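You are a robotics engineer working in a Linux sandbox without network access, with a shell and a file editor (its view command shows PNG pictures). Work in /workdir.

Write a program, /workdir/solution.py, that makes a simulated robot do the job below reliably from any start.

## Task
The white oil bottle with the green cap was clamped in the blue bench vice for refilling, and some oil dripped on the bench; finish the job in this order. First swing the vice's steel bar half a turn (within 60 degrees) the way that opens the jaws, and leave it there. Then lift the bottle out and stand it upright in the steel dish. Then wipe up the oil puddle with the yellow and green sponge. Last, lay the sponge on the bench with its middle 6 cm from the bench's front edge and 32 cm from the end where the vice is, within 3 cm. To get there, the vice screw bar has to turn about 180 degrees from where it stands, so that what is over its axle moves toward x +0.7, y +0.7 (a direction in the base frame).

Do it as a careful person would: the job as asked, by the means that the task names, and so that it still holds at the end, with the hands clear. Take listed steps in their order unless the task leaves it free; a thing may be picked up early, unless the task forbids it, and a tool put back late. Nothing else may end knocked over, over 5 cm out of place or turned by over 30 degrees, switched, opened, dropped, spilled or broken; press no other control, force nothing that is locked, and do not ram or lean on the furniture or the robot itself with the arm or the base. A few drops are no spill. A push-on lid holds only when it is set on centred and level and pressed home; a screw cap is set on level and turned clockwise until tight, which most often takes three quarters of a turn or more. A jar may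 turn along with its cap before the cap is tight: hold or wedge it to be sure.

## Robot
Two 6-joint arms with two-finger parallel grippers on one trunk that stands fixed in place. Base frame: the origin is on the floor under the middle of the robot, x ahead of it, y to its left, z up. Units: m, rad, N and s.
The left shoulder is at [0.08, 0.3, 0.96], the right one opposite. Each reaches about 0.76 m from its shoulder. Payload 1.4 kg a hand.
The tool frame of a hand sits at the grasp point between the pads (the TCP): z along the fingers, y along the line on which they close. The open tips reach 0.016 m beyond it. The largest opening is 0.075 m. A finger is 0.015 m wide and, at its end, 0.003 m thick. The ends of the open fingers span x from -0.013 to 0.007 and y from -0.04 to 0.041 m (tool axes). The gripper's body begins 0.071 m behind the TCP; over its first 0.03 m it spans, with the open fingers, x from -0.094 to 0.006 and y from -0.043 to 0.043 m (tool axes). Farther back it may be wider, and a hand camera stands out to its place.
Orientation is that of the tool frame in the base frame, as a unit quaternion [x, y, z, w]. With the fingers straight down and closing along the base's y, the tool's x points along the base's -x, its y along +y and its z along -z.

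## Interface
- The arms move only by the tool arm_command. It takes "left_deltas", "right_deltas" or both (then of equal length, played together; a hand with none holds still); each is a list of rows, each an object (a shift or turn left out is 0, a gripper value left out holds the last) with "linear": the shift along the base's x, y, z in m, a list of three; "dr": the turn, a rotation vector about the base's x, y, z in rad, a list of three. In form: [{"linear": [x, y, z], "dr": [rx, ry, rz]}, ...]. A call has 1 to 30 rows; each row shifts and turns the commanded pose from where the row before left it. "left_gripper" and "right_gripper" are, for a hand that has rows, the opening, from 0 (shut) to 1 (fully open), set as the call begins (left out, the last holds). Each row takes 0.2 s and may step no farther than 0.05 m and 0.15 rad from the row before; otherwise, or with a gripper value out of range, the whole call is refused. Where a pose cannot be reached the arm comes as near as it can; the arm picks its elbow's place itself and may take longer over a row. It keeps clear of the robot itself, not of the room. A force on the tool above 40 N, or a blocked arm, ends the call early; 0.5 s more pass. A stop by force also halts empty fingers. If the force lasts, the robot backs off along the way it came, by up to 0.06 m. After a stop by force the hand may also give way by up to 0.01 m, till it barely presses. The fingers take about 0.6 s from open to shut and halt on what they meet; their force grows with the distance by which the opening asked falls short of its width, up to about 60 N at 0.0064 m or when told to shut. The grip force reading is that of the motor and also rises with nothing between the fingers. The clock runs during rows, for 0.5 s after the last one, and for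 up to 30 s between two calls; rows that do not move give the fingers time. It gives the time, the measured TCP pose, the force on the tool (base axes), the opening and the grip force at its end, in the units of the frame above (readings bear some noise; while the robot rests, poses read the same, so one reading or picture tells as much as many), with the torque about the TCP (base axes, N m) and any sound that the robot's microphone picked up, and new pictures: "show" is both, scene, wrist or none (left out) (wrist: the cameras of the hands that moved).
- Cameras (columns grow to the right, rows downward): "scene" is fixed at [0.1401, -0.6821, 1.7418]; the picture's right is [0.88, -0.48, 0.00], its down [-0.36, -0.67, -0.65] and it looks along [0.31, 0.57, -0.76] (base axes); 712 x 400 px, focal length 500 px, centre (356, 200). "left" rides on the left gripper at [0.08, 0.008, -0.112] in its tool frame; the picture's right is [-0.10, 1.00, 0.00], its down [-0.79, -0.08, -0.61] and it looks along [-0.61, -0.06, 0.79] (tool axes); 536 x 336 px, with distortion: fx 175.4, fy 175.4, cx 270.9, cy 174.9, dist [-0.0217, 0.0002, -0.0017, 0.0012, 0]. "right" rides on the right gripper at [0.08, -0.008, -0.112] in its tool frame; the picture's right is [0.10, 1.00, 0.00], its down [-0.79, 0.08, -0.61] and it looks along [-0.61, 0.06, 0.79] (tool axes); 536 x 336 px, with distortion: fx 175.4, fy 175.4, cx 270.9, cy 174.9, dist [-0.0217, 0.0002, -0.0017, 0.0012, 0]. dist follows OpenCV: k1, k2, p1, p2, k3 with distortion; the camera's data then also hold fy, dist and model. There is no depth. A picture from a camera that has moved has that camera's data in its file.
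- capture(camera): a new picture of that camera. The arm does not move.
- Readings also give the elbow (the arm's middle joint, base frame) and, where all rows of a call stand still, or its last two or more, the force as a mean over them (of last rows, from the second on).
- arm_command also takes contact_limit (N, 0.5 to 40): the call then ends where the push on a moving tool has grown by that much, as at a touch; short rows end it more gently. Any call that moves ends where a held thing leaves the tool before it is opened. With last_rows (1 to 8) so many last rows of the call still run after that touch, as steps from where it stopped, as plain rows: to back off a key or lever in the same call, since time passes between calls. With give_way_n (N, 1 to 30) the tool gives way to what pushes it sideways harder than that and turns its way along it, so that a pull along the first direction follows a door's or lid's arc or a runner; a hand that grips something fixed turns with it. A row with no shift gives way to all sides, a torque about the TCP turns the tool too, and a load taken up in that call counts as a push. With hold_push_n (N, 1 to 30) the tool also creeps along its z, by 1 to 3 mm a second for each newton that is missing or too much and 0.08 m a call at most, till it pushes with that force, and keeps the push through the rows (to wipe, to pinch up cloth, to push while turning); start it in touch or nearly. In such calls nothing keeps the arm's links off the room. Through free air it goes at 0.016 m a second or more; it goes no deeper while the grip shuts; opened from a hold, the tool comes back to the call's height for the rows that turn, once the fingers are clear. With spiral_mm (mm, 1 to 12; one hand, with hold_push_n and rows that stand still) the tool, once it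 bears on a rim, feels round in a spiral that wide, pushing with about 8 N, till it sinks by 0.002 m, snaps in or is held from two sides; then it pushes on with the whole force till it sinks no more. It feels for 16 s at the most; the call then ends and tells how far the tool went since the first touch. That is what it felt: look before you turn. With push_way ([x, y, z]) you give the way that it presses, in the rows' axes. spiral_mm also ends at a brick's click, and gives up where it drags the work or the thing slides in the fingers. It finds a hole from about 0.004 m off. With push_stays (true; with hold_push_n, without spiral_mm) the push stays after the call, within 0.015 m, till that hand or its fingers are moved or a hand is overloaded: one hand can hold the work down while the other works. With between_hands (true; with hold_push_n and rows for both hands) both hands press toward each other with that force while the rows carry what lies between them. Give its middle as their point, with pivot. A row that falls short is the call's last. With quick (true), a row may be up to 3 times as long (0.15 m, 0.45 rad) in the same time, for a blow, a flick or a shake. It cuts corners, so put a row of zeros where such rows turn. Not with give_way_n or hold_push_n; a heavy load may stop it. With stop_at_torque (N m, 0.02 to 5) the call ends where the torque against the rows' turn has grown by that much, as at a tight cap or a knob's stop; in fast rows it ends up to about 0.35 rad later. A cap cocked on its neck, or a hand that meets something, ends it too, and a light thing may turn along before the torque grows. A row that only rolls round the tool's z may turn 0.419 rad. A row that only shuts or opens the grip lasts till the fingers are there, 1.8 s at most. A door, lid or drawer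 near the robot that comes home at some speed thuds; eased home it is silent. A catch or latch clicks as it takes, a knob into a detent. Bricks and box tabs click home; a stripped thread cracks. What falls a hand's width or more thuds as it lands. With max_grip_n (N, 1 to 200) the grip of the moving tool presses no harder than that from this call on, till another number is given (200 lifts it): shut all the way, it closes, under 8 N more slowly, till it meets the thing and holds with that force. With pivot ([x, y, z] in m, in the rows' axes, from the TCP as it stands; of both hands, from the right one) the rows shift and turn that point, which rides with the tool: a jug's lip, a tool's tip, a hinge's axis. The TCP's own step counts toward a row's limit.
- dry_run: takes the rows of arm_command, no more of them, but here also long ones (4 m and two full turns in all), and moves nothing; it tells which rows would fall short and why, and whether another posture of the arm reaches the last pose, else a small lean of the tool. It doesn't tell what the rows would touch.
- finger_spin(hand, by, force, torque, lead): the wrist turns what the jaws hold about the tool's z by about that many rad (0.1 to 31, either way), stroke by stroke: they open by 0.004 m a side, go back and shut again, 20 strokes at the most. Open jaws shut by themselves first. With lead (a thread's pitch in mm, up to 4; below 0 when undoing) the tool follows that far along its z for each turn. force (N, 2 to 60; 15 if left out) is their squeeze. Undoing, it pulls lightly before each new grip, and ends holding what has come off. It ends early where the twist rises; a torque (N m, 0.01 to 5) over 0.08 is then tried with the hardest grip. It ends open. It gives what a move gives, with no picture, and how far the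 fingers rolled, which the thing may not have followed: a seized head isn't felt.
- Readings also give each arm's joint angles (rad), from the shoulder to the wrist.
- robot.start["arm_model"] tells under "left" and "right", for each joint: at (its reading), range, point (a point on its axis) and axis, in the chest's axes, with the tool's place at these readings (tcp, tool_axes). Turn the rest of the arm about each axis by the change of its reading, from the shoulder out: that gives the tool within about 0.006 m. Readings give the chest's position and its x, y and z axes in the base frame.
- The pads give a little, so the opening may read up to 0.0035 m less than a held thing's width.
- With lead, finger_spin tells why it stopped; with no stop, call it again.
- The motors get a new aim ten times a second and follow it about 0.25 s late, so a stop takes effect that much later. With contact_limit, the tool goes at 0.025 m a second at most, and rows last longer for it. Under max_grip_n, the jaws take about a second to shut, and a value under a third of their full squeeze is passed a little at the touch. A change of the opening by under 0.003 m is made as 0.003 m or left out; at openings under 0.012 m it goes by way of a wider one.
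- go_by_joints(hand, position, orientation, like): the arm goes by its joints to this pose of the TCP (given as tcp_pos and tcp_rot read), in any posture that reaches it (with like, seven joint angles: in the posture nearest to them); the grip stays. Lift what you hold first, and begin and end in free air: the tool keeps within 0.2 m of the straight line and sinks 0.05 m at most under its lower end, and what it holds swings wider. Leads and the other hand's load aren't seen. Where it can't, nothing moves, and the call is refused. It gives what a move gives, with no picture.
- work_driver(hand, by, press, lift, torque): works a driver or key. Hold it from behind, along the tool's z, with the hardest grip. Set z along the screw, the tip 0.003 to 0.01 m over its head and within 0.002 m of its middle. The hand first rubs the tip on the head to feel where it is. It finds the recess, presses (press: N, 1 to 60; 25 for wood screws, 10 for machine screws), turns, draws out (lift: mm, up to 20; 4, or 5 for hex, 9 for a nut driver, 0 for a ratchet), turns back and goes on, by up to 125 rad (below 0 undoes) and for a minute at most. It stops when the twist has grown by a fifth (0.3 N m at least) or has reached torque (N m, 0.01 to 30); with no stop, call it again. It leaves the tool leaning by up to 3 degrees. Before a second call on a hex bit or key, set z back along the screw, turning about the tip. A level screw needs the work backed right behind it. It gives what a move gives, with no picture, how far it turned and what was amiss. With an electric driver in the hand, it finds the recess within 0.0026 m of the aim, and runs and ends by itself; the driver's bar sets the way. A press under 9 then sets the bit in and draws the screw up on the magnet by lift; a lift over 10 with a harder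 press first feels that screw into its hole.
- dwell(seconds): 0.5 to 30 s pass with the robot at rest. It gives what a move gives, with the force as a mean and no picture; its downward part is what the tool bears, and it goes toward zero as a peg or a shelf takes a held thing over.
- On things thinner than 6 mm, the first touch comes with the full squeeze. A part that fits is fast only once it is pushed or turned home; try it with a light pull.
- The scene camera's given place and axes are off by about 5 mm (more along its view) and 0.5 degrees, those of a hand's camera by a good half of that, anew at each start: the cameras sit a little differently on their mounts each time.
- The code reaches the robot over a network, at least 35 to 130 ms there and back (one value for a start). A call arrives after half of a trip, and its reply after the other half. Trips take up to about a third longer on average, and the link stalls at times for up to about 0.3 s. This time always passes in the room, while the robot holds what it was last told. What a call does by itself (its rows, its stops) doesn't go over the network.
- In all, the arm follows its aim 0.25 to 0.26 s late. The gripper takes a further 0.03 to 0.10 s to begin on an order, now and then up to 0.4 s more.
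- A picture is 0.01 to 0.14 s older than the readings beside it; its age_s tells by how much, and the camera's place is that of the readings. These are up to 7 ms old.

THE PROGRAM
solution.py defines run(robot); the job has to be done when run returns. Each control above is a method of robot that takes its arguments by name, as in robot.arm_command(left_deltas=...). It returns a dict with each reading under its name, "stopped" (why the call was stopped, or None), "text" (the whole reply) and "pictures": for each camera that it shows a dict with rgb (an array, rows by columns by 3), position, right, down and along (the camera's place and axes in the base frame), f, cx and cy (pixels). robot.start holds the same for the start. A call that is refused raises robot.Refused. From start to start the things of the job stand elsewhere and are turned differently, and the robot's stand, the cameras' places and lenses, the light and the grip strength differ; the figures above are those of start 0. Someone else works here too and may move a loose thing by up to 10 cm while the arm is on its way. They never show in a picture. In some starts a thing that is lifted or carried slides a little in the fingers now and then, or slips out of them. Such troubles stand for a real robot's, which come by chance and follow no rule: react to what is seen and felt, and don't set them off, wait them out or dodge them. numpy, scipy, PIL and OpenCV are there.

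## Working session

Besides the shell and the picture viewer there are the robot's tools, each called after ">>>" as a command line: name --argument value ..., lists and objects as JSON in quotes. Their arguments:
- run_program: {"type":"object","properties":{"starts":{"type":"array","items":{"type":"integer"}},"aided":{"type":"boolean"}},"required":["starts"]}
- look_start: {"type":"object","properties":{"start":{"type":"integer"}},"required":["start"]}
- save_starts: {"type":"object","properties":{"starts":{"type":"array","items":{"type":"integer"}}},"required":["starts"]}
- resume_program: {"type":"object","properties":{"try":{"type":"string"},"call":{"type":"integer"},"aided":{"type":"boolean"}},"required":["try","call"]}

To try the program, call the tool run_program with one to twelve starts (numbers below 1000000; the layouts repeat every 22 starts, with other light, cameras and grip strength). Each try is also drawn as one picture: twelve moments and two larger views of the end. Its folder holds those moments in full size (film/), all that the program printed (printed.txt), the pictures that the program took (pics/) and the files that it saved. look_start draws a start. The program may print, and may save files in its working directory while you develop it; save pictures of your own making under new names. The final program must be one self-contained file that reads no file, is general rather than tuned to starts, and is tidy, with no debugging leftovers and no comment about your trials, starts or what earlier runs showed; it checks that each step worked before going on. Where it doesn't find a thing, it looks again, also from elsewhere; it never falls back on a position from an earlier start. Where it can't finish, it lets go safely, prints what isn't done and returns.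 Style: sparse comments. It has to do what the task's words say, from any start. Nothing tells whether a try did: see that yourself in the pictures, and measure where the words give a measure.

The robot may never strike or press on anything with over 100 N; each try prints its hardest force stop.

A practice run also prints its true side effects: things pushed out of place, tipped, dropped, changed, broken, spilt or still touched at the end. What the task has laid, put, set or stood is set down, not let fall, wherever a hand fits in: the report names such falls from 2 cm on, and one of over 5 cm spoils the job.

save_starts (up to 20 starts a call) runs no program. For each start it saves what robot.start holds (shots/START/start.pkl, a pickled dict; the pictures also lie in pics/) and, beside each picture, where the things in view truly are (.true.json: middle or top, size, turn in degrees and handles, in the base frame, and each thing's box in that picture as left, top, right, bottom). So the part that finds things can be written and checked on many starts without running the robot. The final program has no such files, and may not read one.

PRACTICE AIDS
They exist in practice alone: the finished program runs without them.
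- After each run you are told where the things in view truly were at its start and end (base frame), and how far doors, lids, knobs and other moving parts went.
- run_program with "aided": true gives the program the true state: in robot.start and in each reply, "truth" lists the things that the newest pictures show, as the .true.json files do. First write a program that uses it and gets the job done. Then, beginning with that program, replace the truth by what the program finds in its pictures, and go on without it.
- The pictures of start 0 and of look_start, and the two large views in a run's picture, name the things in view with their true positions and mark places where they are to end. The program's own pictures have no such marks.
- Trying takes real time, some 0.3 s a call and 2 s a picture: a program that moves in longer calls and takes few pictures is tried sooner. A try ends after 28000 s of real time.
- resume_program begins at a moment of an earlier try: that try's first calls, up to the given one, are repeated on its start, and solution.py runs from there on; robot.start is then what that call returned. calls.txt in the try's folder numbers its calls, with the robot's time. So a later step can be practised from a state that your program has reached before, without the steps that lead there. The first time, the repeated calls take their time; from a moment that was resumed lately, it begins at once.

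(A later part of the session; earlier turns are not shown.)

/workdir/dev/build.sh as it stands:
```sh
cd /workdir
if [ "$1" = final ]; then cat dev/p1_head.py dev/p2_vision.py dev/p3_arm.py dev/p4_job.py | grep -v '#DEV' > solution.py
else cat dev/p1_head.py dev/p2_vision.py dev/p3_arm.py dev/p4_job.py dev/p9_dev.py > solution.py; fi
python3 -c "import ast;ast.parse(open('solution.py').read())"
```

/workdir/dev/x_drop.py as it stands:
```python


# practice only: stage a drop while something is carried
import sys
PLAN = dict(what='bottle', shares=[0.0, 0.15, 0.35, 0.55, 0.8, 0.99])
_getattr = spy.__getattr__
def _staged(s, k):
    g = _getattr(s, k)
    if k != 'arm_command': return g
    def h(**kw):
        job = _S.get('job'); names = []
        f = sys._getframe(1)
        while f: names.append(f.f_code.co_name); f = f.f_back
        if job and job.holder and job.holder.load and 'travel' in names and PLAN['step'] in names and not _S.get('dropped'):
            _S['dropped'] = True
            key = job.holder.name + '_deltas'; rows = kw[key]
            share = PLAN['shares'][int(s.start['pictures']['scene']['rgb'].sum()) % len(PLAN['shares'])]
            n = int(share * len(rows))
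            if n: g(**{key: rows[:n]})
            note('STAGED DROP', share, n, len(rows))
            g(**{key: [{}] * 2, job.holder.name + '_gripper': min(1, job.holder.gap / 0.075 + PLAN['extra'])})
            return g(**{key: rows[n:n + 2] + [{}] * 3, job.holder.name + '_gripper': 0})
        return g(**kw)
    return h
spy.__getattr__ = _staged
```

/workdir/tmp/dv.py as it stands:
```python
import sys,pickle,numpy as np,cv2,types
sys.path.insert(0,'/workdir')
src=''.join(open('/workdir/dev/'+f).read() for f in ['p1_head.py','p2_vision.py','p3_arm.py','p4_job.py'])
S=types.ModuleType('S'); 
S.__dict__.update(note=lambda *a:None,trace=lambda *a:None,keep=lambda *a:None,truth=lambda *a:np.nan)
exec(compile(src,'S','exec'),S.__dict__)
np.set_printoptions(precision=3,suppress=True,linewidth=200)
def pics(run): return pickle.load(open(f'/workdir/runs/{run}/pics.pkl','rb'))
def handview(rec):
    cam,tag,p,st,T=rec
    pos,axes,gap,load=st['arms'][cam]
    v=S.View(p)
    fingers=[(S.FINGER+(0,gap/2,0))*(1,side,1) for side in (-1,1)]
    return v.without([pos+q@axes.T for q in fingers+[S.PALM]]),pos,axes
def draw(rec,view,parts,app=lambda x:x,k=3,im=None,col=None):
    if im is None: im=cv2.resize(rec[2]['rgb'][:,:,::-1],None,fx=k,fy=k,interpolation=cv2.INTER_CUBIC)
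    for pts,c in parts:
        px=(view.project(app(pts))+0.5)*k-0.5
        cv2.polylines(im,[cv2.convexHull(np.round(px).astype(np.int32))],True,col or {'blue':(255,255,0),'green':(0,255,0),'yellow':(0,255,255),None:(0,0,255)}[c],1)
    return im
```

```bash
cd /workdir; sed -n 1,330p dev/p4_job.py
```

```text
# ---------------------------------------------------------------- the job

OIL_CELL = 0.003


class Job:
    """Places are kept as the scene camera sees them; `offset` takes them to where a hand finds them."""

    def __init__(self, robot):
        self.robot = robot
        self.arms = [Arm(robot, name) for name in ("left", "right")]
        self.first_view = View(robot.start["pictures"]["scene"])
        self.bench = self.end = self.dish = self.cap = self.sponge = None
        self.front = 0.0
        self.offset = np.zeros(3)
        self.holder = self.hold_pitch = None

    # ------------------------------------------------------------ getting about

    def hand_bench(self):
        return self.bench.shifted(self.offset)

    def room(self, skip=None):
        things = {}
        if self.dish is not None:
            things["dish"] = self.dish + self.offset, DISH_RADIUS, DISH_RIM
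        if self.cap is not None:
            things["bottle"] = self.cap + self.offset, BOTTLE_RADIUS, self.cap[2] - BENCH_Z + 0.01
        if self.sponge is not None:
            things["sponge"] = self.sponge.origin + self.offset, 0.045, SPONGE[2]
        things.pop(skip, None)
        return Room(self.hand_bench(), things.values())

    def travel(self, arm, position, axes):
        for _ in range(3):
            arm.follow(self.room().route(arm, position, axes), pace=0.025 if arm.load else 0.04)
            if np.linalg.norm(arm.position - position) < 0.045:
                return
        raise Failed("the %s arm was stopped on its way" % arm.name)

    def rest_poses(self, arm):
        pitch = self.hold_pitch if arm.load else np.radians(50)
        headings = np.sign(arm.base[1]) * np.radians([15, 40, -10, 65, 90, -35, 115])
        return [(arm.base + (0.15 + 0.19 * np.cos(pitch)) * level(h) + 0.14 * UP, attitude(h, pitch))
                for h in headings]

    def rest(self, arm, sights=None):
        """Draw the arm back to where it hides the least of these points from the scene camera."""
        if sights is None:
            sights = bench_grid(self.bench, 0.03, 0.04, x=(-0.08, 0.5), y=(-0.06, 0.27)).reshape(-1, 3)

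        def hidden(pose):
            view = self.first_view.without(arm.outline(pose), margin=8)
            return 1 - view.sample(view.clear, sights).mean()

        poses = self.rest_poses(arm)
        best = int(np.argmin([hidden(pose) + 0.004 * i for i, pose in enumerate(poses)]))
        if np.linalg.norm(poses[best][0] - arm.position) > 0.03:
            self.travel(arm, *poses[best])

    # ------------------------------------------------------------ looking

    def unmask(self, view):
        return view.without([body for arm in self.arms for body in arm.outline()])

    def scene(self):
        return self.unmask(View(self.robot.capture(camera="scene")["pictures"]["scene"]))

    def lookout(self, spot):
        """An arm and a pose from which its camera looks down on this spot."""
        spot = spot + self.offset
        arms = sorted(self.arms, key=lambda arm: (bool(arm.load), np.linalg.norm(arm.base - spot)))
        for arm in arms:
            if arm.load and self.cap is None:
                continue
            for distance, pitch in itertools.product((0.26, 0.32), np.radians([75, 65, 55, 48])):
                heading = arm.heading_to(spot)
                ray = attitude(heading, pitch - np.radians(2 if arm.load else 16))[:, 2]
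                axes = attitude(heading, pitch)
                position = spot - distance * ray - axes @ CAMERA
                if arm.reaches([position], axes) and self.room().clearance(arm, [(position, axes)])[0] > 0.03:
                    return arm, position, axes
        return None

    def views(self, near=None):
        """Views of the work, each from somewhere else: the scene camera's first, then the hands'."""
        yield self.scene()
        places = [arm.position for arm in self.arms]
        for arm in self.arms:
            self.rest(arm)
        if any(np.linalg.norm(arm.position - place) > 0.02 for arm, place in zip(self.arms, places)):
            yield self.scene()
        spots = [self.bench.world((x, y, 0.06)) for x, y in ((0.2, 0.1), (0.4, 0.15), (0.05, 0.05), (0.55, 0.15))]
        for spot in spots if near is None else [near] + spots:
            plan = self.lookout(spot)
            if plan is not None:
                arm = plan[0]
                self.travel(*plan)
                view = arm.look().shifted(-self.offset)
                self.rest(arm)
                yield view

    def find(self, what, finder, near=None):
        for view in self.views(near):
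            found = finder(view)
            if found is not None:
                return found
        raise Failed("%s was not found" % what)

    def locate_dish(self):
        bottle = [] if self.cap is None else [points + self.cap for points, _ in BOTTLE]
        self.dish = self.find("the dish", lambda view: find_dish(view.without(bottle), self.bench), self.dish)
        note('dish', self.dish, 'err', 1000 * (self.dish + self.offset - truth('steel parts dish', 'centre') + 0.021 * UP))  #DEV

    def locate_bottle(self, near):
        self.cap = self.find("the standing bottle", lambda view: find_bottle(view, self.bench, self.dish), near)
        note('bottle', self.cap, 'err', 1000 * (self.cap + self.offset - truth('silicone oil bottle', 'centre') - 0.057 * UP), truth('silicone oil bottle', 'tilt'))  #DEV

    def locate_sponge(self, near):
        self.sponge = self.find("the sponge", lambda view: find_sponge(view, self.bench), near)
        note('sponge', self.sponge.origin, 'err', 1000 * (self.sponge.origin + self.offset - truth('sponge', 'centre') + 0.016 * UP))  #DEV

    # ------------------------------------------------------------ finding the work

    def survey(self):
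        self.bench = find_vice(self.unmask(self.first_view))
        for arm in self.arms:
            arm.grip(0)
        if self.bench is None:
            self.search_vice()
        self.cap = self.bench.world(CLAMPED_CAP)
        for arm in self.arms:
            self.rest(arm)
        view = self.scene()
        self.bench = find_vice(view) or self.bench
        edge = find_front_edge(view, self.bench)
        if edge is not None:
            square, front = edge
            self.bench, _ = fit_upright(view, vice_parts(square, view.position), square, swivel=0)
            self.front = front - square.local(self.bench.origin)[1]
        self.cap = self.bench.world(CLAMPED_CAP)
        self.dish, self.sponge = find_dish(view, self.bench), find_sponge(view, self.bench)
        note('survey', self.bench.origin, np.degrees(self.bench.yaw), 'front', self.front, 'dish', self.dish, 'sponge', self.sponge and self.sponge.origin)  #DEV

    def search_vice(self):
        for arm in self.arms:
            inward = -0.04 * level(arm.heading_to(arm.position))
            arm.follow([(arm.position + inward + UP * h, arm.axes) for h in (0, 0.12)])
        for poses in zip(*map(self.rest_poses, self.arms)):
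            for arm, pose in zip(self.arms, poses):
                arm.follow([pose])
            for look in [self.scene] + [arm.look for arm in self.arms]:
                self.bench = find_vice(look())
                if self.bench is not None:
                    return
        raise Failed("the vice was not found")

    # ------------------------------------------------------------ the vice's bar

    def peg_point(self, angle, back):
        """Where the shut fingers stand to push the bar, `back` in front of its plane."""
        return self.hand_bench().world(HUB + (0.062 * np.cos(angle), -back, 0.005 + 0.062 * np.sin(angle)))

    def plan_bar(self):
        inward = self.bench.yaw + np.pi / 2
        points = [self.peg_point(a, back) for a in np.radians(np.arange(10, 261, 25))
                  for back in (-0.012, 0.05)]
        leans = sorted(itertools.product(range(-40, 41, 10), range(15, 56, 5)),
                       key=lambda lean: abs(lean[0]) + abs(lean[1] - 28))
        for swing, pitch in leans:
            axes = attitude(inward + np.radians(swing), np.radians(pitch))
            for arm in self.arms:
                if arm.reaches(points, axes):
                    note('bar plan', arm.name, swing, pitch)  #DEV
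                    return arm, axes
        raise Failed("the vice's bar is out of reach")

    def bar_lookouts(self, arm):
        hub, inward = self.hand_bench().world(HUB), self.bench.yaw + np.pi / 2
        for swing in (0, -15, 15, -30, 30):
            heading = inward + np.radians(swing)
            for back, pitch in itertools.product((0.075, 0.05), (35, 45, 25)):
                axes = attitude(heading, np.radians(pitch))
                position = hub - back * level(heading) + (0.12 - 0.001 * pitch) * UP
                if arm.reaches([position], axes):
                    yield position, axes
                    break

    def see_bar(self, arm):
        """Place the vice from the hand's camera and give the bar's angle."""
        def fit_vice(angle=None):
            parts = vice_parts(bench, view.position, angle)
            return Fit(view, parts, arm.position, [0.02] * 3, [0.05] * 3, capture=0.035)

        for pose in self.bar_lookouts(arm):
            self.travel(arm, *pose)
            view, bench = arm.look(), self.hand_bench()
            angle = find_bar(view, bench, fit_vice())
            fit = fit_vice(angle)
            note('vice fit', fit.shift * 1000, np.degrees(arm.axes.T @ fit.turn), fit.overlap, fit.seen, 'score', find_bar.score.max())  #DEV
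            if angle is None or fit.overlap < 0.65 or np.linalg.norm(fit.shift) > 0.06:
                continue
            self.offset = self.offset + fit.shift
            if self.end is None:
                self.end = find_bench_end(view, bench, fit)
            note('bar angle', np.degrees(angle), 'end', self.end, 'hub err', 1000 * (self.hand_bench().world(HUB) - truth('vice screw bar', 'centre')), 'TRUE', truth('vice screw bar', 'now') - 2880)  #DEV
            if self.end is not None:
                return angle
        raise Failed("the vice's bar and the bench's end were not found")

    def push_bar(self, arm, axes, start, stop, back):
        """Push the end of the bar that is at angle `start` round to `stop`; gives how far it seemed to get."""
        ahead = stride = np.radians(13)
        angle, last = start - np.radians(38), stop - ahead + np.radians(5)
        self.travel(arm, self.peg_point(angle, 0.05), axes)
        if not arm.settle(self.peg_point(angle, back), axes, 0.004):
            arm.move(self.peg_point(angle, 0.05), axes)
            return start
        for _ in range(30):
            if angle > last - np.radians(6) or np.linalg.norm(arm.lead()) > 0.08:
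                break
            if not arm.nudge(self.peg_point(min(angle + stride, last), back) - arm.position, axes, pace=0.007):
                break
            x, _, z = self.hand_bench().local(arm.position) - HUB
            gain = wrap(np.arctan2(z - 0.005, x) - angle)
            angle += gain
            if gain < np.radians(3) and np.linalg.norm(arm.lead()) > 0.035:
                back += 0.004  # the tips rub on the jaw behind the bar
            note('      . peg', round(np.degrees(angle)), round(1000 * np.hypot(x, z)), round(1000 * _), 'back', back, 'lead', (1000 * arm.lead()).round(), truth('vice screw bar', 'now') - 2880)  #DEV
        note('pushed', np.degrees(start), np.degrees(stop), np.degrees(angle + ahead), 'back', back, 'lead', 1000 * arm.lead())  #DEV
        arm.follow([(arm.position, arm.axes), (self.peg_point(angle - ahead, back), axes),
                    (self.peg_point(angle - ahead, 0.05), axes)], pace=0.012)
        return max(angle + ahead, start)

    def open_vice(self):
        """Anticlockwise as seen from the front, with pushes over the top and down the far side."""
        arm, axes = self.plan_bar()
        lowest, highest = np.radians([50, 252])
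        angle, turned, back = self.see_bar(arm), 0.0, -0.001
        for _ in range(6):
            if turned > np.radians(160):
                break
            start = (angle - lowest) % np.pi + lowest
            stop = min(start + np.pi - turned, start + np.radians(140), highest)
            felt = self.push_bar(arm, axes, start, stop, back)
            angle = self.see_bar(arm)
            gain = (angle - start + np.radians(15)) % np.pi - np.radians(15)
            turned += gain
            if start + gain < felt - np.radians(30):
                back -= 0.004  # the tips passed in front of the bar
            note('turned', np.degrees(turned))  #DEV
        self.rest(arm)
        if not np.radians(130) < turned < np.radians(230):
            raise Failed("the bar has turned by %.0f degrees" % np.degrees(turned))

    # ------------------------------------------------------------ the bottle

    def plan_bottle(self, cap, arms, headings=None):
        """The arm and its tool's axes for a grasp from the side."""
        dish = self.dish + self.offset + (DISH_FLOOR + CAP_HEIGHT) * UP
        room, plans = self.room(skip="bottle"), []
        for arm, pitch in itertools.product(arms, np.radians(range(20, -7, -2))):
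            if not arm.reaches([dish, dish + 0.06 * UP], attitude(arm.heading_to(dish), pitch)):
                continue
            for heading in headings or arm.heading_to(cap) + np.radians([0, -20, 20]):
                axes = attitude(heading, pitch)
                clearance = room.clearance(arm, [(cap - back * axes[:, 2], axes) for back in (0, 0.04, 0.08)])
                cost = (70 * arm.strain(cap + 0.015 * UP, axes) + 20 * arm.strain(cap + 0.1 * UP, axes)
                        + 2000 * max(0.015 - clearance.min(), 0)
                        + 12 * abs(heading - arm.heading_to(cap)) + 80 * max(0.09 - pitch, 0) - 17 * pitch)
                if arm.reaches([cap - 0.006 * axes[:, 2]], axes):
                    plans.append((cost, arm, axes))
        if not plans:
            raise Failed("no arm reaches both the bottle and the dish")
        return min(plans, key=lambda plan: plan[0])[1:]

    def see_cap(self, arm, cap, doubt):
        """Where the hand's camera shows the cap, which should be within `doubt` of there."""
        view, best, best_overlap = arm.look(), None, 0.6
        for guess in cap + np.outer((0, -0.6 * doubt, 0.6 * doubt), UP):
            parts = bottle_parts(guess, view.position)
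            fit = Fit(view, parts, arm.position, [0.015] * 3, (0.03, 0.03, 0.005), 0.7 * doubt)
            if fit.overlap > best_overlap and np.linalg.norm(guess + fit.shift - cap) < 1.4 * doubt:
                best, best_overlap = guess + fit.shift, fit.overlap + 0.03
                note('cap fit', 1000 * (best - cap), np.degrees(arm.axes.T @ fit.turn), fit.overlap, fit.seen, 'err', 1000 * (best - truth('lid', 'centre')))  #DEV
        return best

    def lift_bottle(self, cap, axes, shelter):
        """Lift its foot straight up by `shelter` and more, leaning it along the jaws if the reach demands."""
        arm = self.holder
        hinge = self.bench.axes[:, 1] * np.sign(self.bench.axes[:, 0] @ (arm.base - cap))
        for rise in np.linspace(0, shelter + 0.03, 5)[[1, 2, 3, 4, 4, 4]]:
            leans = [turn(hinge * angle) for angle in np.linspace(0, 2.4 * rise, 10)]
            poses = [(cap + (rise - CAP_HEIGHT) * UP + CAP_HEIGHT * lean[:, 2], lean @ axes) for lean in leans]
            target, leaned = min(poses, key=lambda pose: max(arm.strain(pose[0] + 0.02 * UP, pose[1]), 0.1))
            if not arm.nudge(target - arm.position, leaned, pace=0.007) or np.linalg.norm(arm.lead()) > 0.04:
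                break
            note('lift', 1000 * (arm.position - cap), 'lead', 1000 * arm.lead(), arm.reply[arm.name + '_joint angles'][3], arm.gap, truth('silicone oil bottle', 'centre'), truth('silicone oil bottle', 'tilt'), 'pitch', np.degrees(-np.arcsin(arm.axes[2, 2])))  #DEV
            if arm.position[2] > cap[2] + shelter + 0.02:
                return True
        arm.settle(cap, axes, 0.005, pace=0.007)
        return False

    def pick_bottle(self):
        """Take the bottle by its cap and lift it clear; False if that did not work."""
        cap = self.cap + self.offset + 0.008 * UP
        shelter = JAW_TOP + CAP_HEIGHT - CLAMPED_CAP[2] if in_jaws(self.bench, self.cap) else DISH_RIM
        arm, axes = self.plan_bottle(cap, self.arms)
        self.holder = arm
        over_jaws = (0.04 + 0.1 * axes[2, 2]) * UP
        self.travel(arm, cap - 0.08 * axes[:, 2] + over_jaws, axes)
        arm.grip(1)
        for doubt, back, above in ((0.04, 0.05, over_jaws), (0.015, 0.025, 0 * UP)):
            cap = self.see_cap(arm, cap, doubt)
            if cap is None:
                return False
            _, axes = self.plan_bottle(cap, [arm], [heading_of(axes[:, 2])])
            note('bottle plan', arm.name, np.degrees(-np.arcsin(axes[2, 2])), np.degrees(heading_of(axes[:, 2]) - arm.heading_to(cap)), 'strain', arm.strain(cap, axes))  #DEV
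            if not arm.settle(cap - back * axes[:, 2] + above, axes, 0.005):
                return False
        if not arm.settle(cap, axes):
            return False
        arm.grip(0, force=35)
        note('gripped', arm.gap, arm.reply[arm.name + '_grip_force'], 1000 * (arm.position - cap))  #DEV
        if not 0.018 < arm.gap < 0.03:
            return False
        self.offset, self.hold_pitch = cap - self.cap, -np.arcsin(axes[2, 2])
        arm.load = [(arm.axes.T @ (-depth * UP), 0.026) for depth in (0.045, 0.07, 0.097)]
```

```bash
cd /workdir; sed -n 331,640p dev/p4_job.py
```

```text
        if not self.lift_bottle(cap, axes, shelter):
            return False
        self.cap = None
        return True

    def roomiest_attitude(self, arm, position, skip):
        """Axes for setting the load down there that keep the hand's camera off other things."""
        load, arm.load = arm.load, []
        room, options = self.room(skip), []
        for swing in (0, -15, 15, -30, 30, -45, 45):
            axes = attitude(arm.heading_to(position) + np.radians(swing), self.hold_pitch)
            if swing == 0 or arm.reaches([position, position + 0.06 * UP], axes):
                options.append((min(room.clearance(arm, [(position, axes)])[0], 0.02) - 1e-4 * abs(swing), axes))
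        arm.load = load
        return max(options, key=lambda option: option[0])[1]

    def stand_bottle(self):
        arm = self.holder
        for _ in range(5):
            dish = self.dish
            cap = dish + self.offset + (DISH_FLOOR + CAP_HEIGHT) * UP
            axes = self.roomiest_attitude(arm, cap, skip=None)
            self.travel(arm, cap + 0.06 * UP, axes)
            found = find_dish(self.scene(), self.bench)
            note('over dish', arm.gap, arm.reply[arm.name + '_grip_force'], found, truth('steel parts dish', 'centre'), truth('silicone oil bottle', 'centre'), truth('silicone oil bottle', 'tilt'))  #DEV
            if found is not None and flat_distance(found, dish) > 0.015:
                self.locate_dish()
                continue
            excess = arm.touch_down(cap, axes)
            note('touch', excess, arm.lead())  #DEV
            if excess < 0.018:
                self.cap = arm.position - self.offset
                arm.release()
                return
            arm.move(arm.position + 0.05 * UP, axes)
            self.rest(arm, [dish])
            self.locate_dish()
        raise Failed("the bottle could not be set down in the dish")

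    def move_bottle(self):
        self.locate_dish()
        self.locate_bottle(self.cap)
        for _ in range(6):
            try:
                if self.pick_bottle():
                    self.stand_bottle()
                else:
                    self.holder.release()
            except Slipped:
                self.cap = self.holder.position - self.offset
                self.holder.release()
            self.rest(self.holder)
            self.locate_bottle(self.cap)
            self.locate_dish()
            if flat_distance(self.cap, self.dish) < DISH_RADIUS - BOTTLE_RADIUS - 0.012:
                return
        raise Failed("the bottle does not stand in the dish")

    # ------------------------------------------------------------ the sponge

    def plan_sponge(self, sponge, far_places):
        """The arm, tool axes and way in of a grasp with which these places can be reached too."""
        grasp, room, plans = sponge.origin + SPONGE_GRASP * UP, self.room(skip="sponge"), []
        for arm, pitch in itertools.product(self.arms, range(76, 35, -2)):
            poses = [(place + 0.07 * UP, attitude(arm.heading_to(place), np.radians(pitch))) for place in far_places]
            if not all(arm.reaches([position], axes) for position, axes in poses):
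                continue
            strain = max(arm.strain(*pose) for pose in poses)
            for flip, skew, steep in itertools.product((0, 180), (0, -10, 10), (False, True)):
                heading = sponge.yaw + np.radians(flip + skew)
                axes = attitude(heading, np.radians(pitch))
                way = 0.065 * UP - (0 if steep else 0.04) * level(heading)
                way_in = [grasp + share * way for share in (0, 0.6, 1)]
                if arm.reaches(way_in + [grasp + 0.04 * UP], axes):
                    clearance = room.clearance(arm, [(point, axes) for point in way_in]).min()
                    cost = (abs(pitch - 56) + 3000 * max(0.01 - clearance, 0) + 3 * abs(skew) + 10 * steep
                            + 8 * abs(wrap(heading - arm.heading_to(grasp))) + 50 * strain)
                    plans.append((cost, arm, axes, way))
        if not plans:
            raise Failed("no arm reaches both the sponge and where it is needed")
        return min(plans, key=lambda plan: plan[0])[1:]

    def see_sponge(self, arm, sponge):
        fit = Fit(arm.look(), placed(SPONGE_SHAPE, sponge), arm.position, (0.02, 0.02, 0.015), (0.05, 0.05, 0.1), 0.025)
        note('sponge fit', fit.shift * 1000, np.degrees(arm.axes.T @ fit.turn), fit.overlap, fit.seen, 'mount', 1000 * MOUNT_SHIFTS[arm.mount_scores.argmax()], 'err', 1000 * (sponge.origin + fit.shift - truth('sponge', 'centre') + 0.016 * UP))  #DEV
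        if fit.overlap > 0.7 and np.linalg.norm(fit.shift) < 0.04 and abs(fit.turn[2]) < 0.2:
            return sponge.shifted(fit.shift)
        return None

    def grasp_sponge(self, far_places):
        sponge = self.sponge.shifted(self.offset)
        arm, axes, way = self.plan_sponge(sponge, far_places)
        self.holder, self.hold_pitch = arm, -np.arcsin(axes[2, 2])
        note('sponge plan', arm.name, np.degrees(self.hold_pitch), np.degrees(wrap(heading_of(axes[:, 2]) - arm.heading_to(sponge.origin))))  #DEV
        self.travel(arm, sponge.origin + SPONGE_GRASP * UP + way, axes)
        arm.grip(1)
        for _ in range(5):
            sponge = self.see_sponge(arm, sponge)
            if sponge is None:
                return False
            grasp = sponge.origin + SPONGE_GRASP * UP
            miss = axes.T @ (grasp + way * 0.036 / way[2] - arm.position)
            if abs(miss[1]) < 0.0025 and np.linalg.norm(miss) < 0.008:
                break
            if not arm.settle(arm.position + axes @ miss, axes, 0.0015):
                return False
        if not arm.glide(grasp, axes):
            return False
        note('at sponge', 1000 * axes.T @ (arm.position - grasp), truth('sponge', 'centre'))  #DEV
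        if flat_distance(sponge.origin - self.sponge.origin, self.offset) < 0.025:
            self.offset = sponge.origin - self.sponge.origin
        arm.grip(0, force=15)
        note('gripped', arm.gap, arm.reply[arm.name + '_grip_force'])  #DEV
        if arm.gap < 0.015:
            return False
        along = level(heading_of(axes[:, 2]))
        arm.load = [(arm.axes.T @ (along * x - 0.003 * UP), 0.027) for x in (-0.025, 0.025)]
        self.sponge = None
        arm.move(arm.position + 0.04 * UP, axes)
        return True

    def pick_sponge(self, far_places):
        for _ in range(4):
            if self.holder.load:
                return
            self.locate_sponge(self.sponge and self.sponge.origin)
            if not self.grasp_sponge([place + self.offset for place in far_places]):
                self.holder.release()
                self.rest(self.holder)
        if not self.holder.load:
            raise Failed("the sponge could not be taken")

    def recover_sponge(self):
        arm = self.holder
        self.sponge = Frame(np.r_[(arm.position - self.offset)[:2], BENCH_Z])
        arm.release()
        self.rest(arm)

    def clear_of_things(self, place, heading):
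        """The nearest place at which the sponge stays on the bench and off the dish and the vice."""
        rim = Frame((0, 0, 0), heading).world(
            [(x, y, 0) for x in np.linspace(-0.046, 0.046, 7) for y in (-0.031, 0, 0.031)])
        shifts = np.array([(x, y, 0) for x, y in itertools.product(np.arange(-0.1, 0.101, 0.002), repeat=2)])
        options = place + shifts[np.linalg.norm(shifts, axis=1).argsort()]
        points = options[:, None] + rim
        local = self.bench.local(points)
        free = ((flat_distance(points, self.dish).min(axis=1) > DISH_RADIUS + 0.008)
                & ((np.abs(local[..., 0]) > 0.09) | (local[..., 1] > 0.126)).all(axis=1)
                & (self.bench.local(options)[:, 1] > self.front + 0.025))
        return options[free.argmax()]

    # ------------------------------------------------------------ the oil

    def locate_oil(self, known=None):
        """The bench's points with oil on them: the puddle, or what lies round the known points.

        Glare can hide oil, so the second kind of search looks from two places at least."""
        grid = bench_grid(self.bench, 0, OIL_CELL, x=(-0.1, 0.6), y=(self.front + 0.006, 0.36))
        bare = ((flat_distance(grid, self.dish) > DISH_RADIUS + 0.015)
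                & (np.abs(self.bench.local(grid)[..., 0]) > 0.1))
        bodies = ([points for points, _ in placed(VICE, self.bench)] + [DISH + self.dish]
                  + [points + self.cap for points, _ in BOTTLE])
        oil, seen, eyes = False, False, set()
        if known is not None:
            distance = flat_distance(grid[:, :, None], known[::4]).min(axis=2)
        for view in self.views(None if known is None else known.mean(axis=0)):
            found, in_sight = find_oil(view.without(bodies), grid, OIL_CELL)
            oil, seen = oil | found, seen | in_sight
            eyes.add(tuple(view.position))
            note('oil view', found.sum(), known is not None and (found & (distance < 0.04)).sum(), known is not None and seen[(distance < 0.018) & bare].mean())  #DEV
            if known is None and largest_patch(oil, 4).sum() * OIL_CELL ** 2 > 0.001:
                break
            if known is not None and len(eyes) > 1 and seen[(distance < 0.018) & bare].mean() > 0.95:
                break
        return grid[largest_patch(oil, 4) if known is None else oil & (distance < 0.04)]

    def strokes(self, oil, heading):
        """Places for the sponge's middle that sweep it sideways, to and fro, over the oil."""
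        frame = Frame(oil.mean(axis=0), heading)
        (x0, y0, _), (x1, y1, _) = frame.local(oil).min(axis=0), frame.local(oil).max(axis=0)
        first, last = min(x0 + 0.028, (x0 + x1) / 2), max(x1 - 0.028, (x0 + x1) / 2)
        lanes = np.linspace(last, first, max(2, int((last - first) / 0.035) + 2))
        ends = [y1 + 0.01, y0 - 0.01]
        places = []
        for x in lanes:
            places += [self.clear_of_things(frame.world((x, y, 0)), heading) for y in ends]
            ends.reverse()
        return places

    def sweep(self, oil):
        arm = self.holder
        heading = arm.heading_to(oil.mean(axis=0))
        axes = attitude(heading, self.hold_pitch)
        places = [place + self.offset + SPONGE_GRASP * UP for place in self.strokes(oil, heading)]
        self.travel(arm, places[0] + 0.04 * UP, axes)
        arm.settle(places[0] + 0.008 * UP, axes, 0.005)
        for place in places:
            for _ in range(3):
                arm.nudge(np.r_[(place - arm.position)[:2], -0.026 - arm.lead()[2]], axes, pace=0.008)
                note('   wipe', (1000 * (arm.position - place)).round(), arm.gap, truth('sponge', 'centre'))  #DEV
                if flat_distance(place, arm.position) < 0.006:
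                    break
        arm.follow([(arm.position, arm.axes), (arm.position + 0.05 * UP, axes)], pace=0.015)

    def wipe(self):
        puddle = self.locate_oil()
        if not len(puddle):
            raise Failed("the oil was not found")
        puddle = oil = np.vstack([puddle, self.locate_oil(puddle)])
        note('oil', len(oil), self.bench.local(oil).min(axis=0), self.bench.local(oil).max(axis=0))  #DEV
        far_places = self.strokes(puddle, self.holder.heading_to(puddle.mean(axis=0))) + [self.goal()]
        for _ in range(6):
            try:
                self.pick_sponge(far_places)
                self.sweep(oil)
                self.rest(self.holder, puddle)
                oil = self.locate_oil(puddle)
                note('oil left', len(oil))  #DEV
            except Slipped:
                self.recover_sponge()
            if not len(oil):
                return
        raise Failed("some oil is left")

    # ------------------------------------------------------------ laying down

    def goal(self):
        return self.bench.world((self.end + GOAL_FROM_END, self.front + GOAL_FROM_FRONT, 0))

    def set_down(self, place, height):
        """Set the load down on the bench with the TCP that high over it."""
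        arm = self.holder
        position = place + self.offset + height * UP
        axes = attitude(arm.heading_to(position), self.hold_pitch)
        self.travel(arm, position + 0.04 * UP, axes)
        arm.settle(position + 0.02 * UP, axes, 0.004)
        arm.touch_down(position, axes, depth=0.012)
        note('touch', 1000 * (arm.position - position), arm.lead())  #DEV
        arm.release()

    def lay_sponge(self):
        aim = self.goal()
        for _ in range(5):
            try:
                self.pick_sponge([aim])
                self.set_down(aim, SPONGE_GRASP)
            except Slipped:
                self.recover_sponge()
                continue
            self.sponge = Frame(aim)
            self.rest(self.holder, [aim + SPONGE[2] * UP])
            self.locate_sponge(aim)
            miss = self.sponge.origin - self.goal()
            note('laid', 1000 * miss)  #DEV
            if np.linalg.norm(miss) < 0.016:
                return
            if np.linalg.norm(miss) < 0.04:
                aim = aim - 0.7 * miss
        raise Failed("the sponge is not at its place")

    def let_go(self):
        """Set down on the bench whatever is held, and draw the hands back."""
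        if self.holder is not None and self.holder.load:
            if self.cap is None:
                self.set_down(self.clear_of_things(self.bench.world((0.15, 0.16, 0)), 0), CAP_HEIGHT)
            else:
                self.set_down(self.clear_of_things(self.goal(), 0), SPONGE_GRASP)
        if self.bench is not None:
            for arm in self.arms:
                self.rest(arm)


def run(robot):
    robot = spy(robot)  #DEV
    job = Job(robot)
    steps = [("finding the work", job.survey), ("opening the vice", job.open_vice),
             ("standing the bottle in the dish", job.move_bottle),
             ("wiping up the oil", job.wipe), ("laying the sponge down", job.lay_sponge)]
    for index, (_, step) in enumerate(steps):
        try:
            step()
        except (Failed, robot.Refused) as failure:
            print("Stopped: %s. Not done: %s." % (failure, ", ".join(name for name, _ in steps[index:])))
            note('FAILED', failure)  #DEV
            break
    try:
        job.let_go()
    except (Failed, Slipped, robot.Refused):
        print("The hands could not be drawn back.")
    finish()  #DEV
```

```bash
cd /workdir/tmp; python3 oilpics.py 020; ls -t *.png | head -3; cat oilpics.py
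```

```text
v.png
z.png
m3.png
import sys,glob,os
from dv import *
from t16 import job_view
ims=[]
for d in sorted(glob.glob('/workdir/runs/'+sys.argv[1]+'*')):
    P=pics(os.path.basename(d))
    H=[p for p in P if p[0]!='scene' and p[1].startswith('views')]
    row=[]
    for rec in (H[0],H[-1]):
        im=rec[2]['rgb'][::-1,::-1,::-1].copy(); cv2.putText(im,os.path.basename(d)+' '+rec[0]+' '+rec[1],(5,20),0,0.6,(0,255,255),2); row.append(im[:,70:466])
    ims.append(np.hstack(row))
if len(ims)%2: ims.append(ims[0]*0)
cv2.imwrite('v.png',np.vstack([np.hstack(ims[i:i+2]) for i in range(0,len(ims),2)]))
```

```bash
cd /workdir; sh dev/build.sh; cat dev/x_drop.py >> solution.py; echo "PLAN.update(step='sweep', extra=0.6)" >> solution.py; tail -5 solution.py
```

```text
            return g(**{key: rows[n:n + 2] + [{}] * 3, job.holder.name + '_gripper': 0})
        return g(**kw)
    return h
spy.__getattr__ = _staged
PLAN.update(step='sweep', extra=0.6)
```

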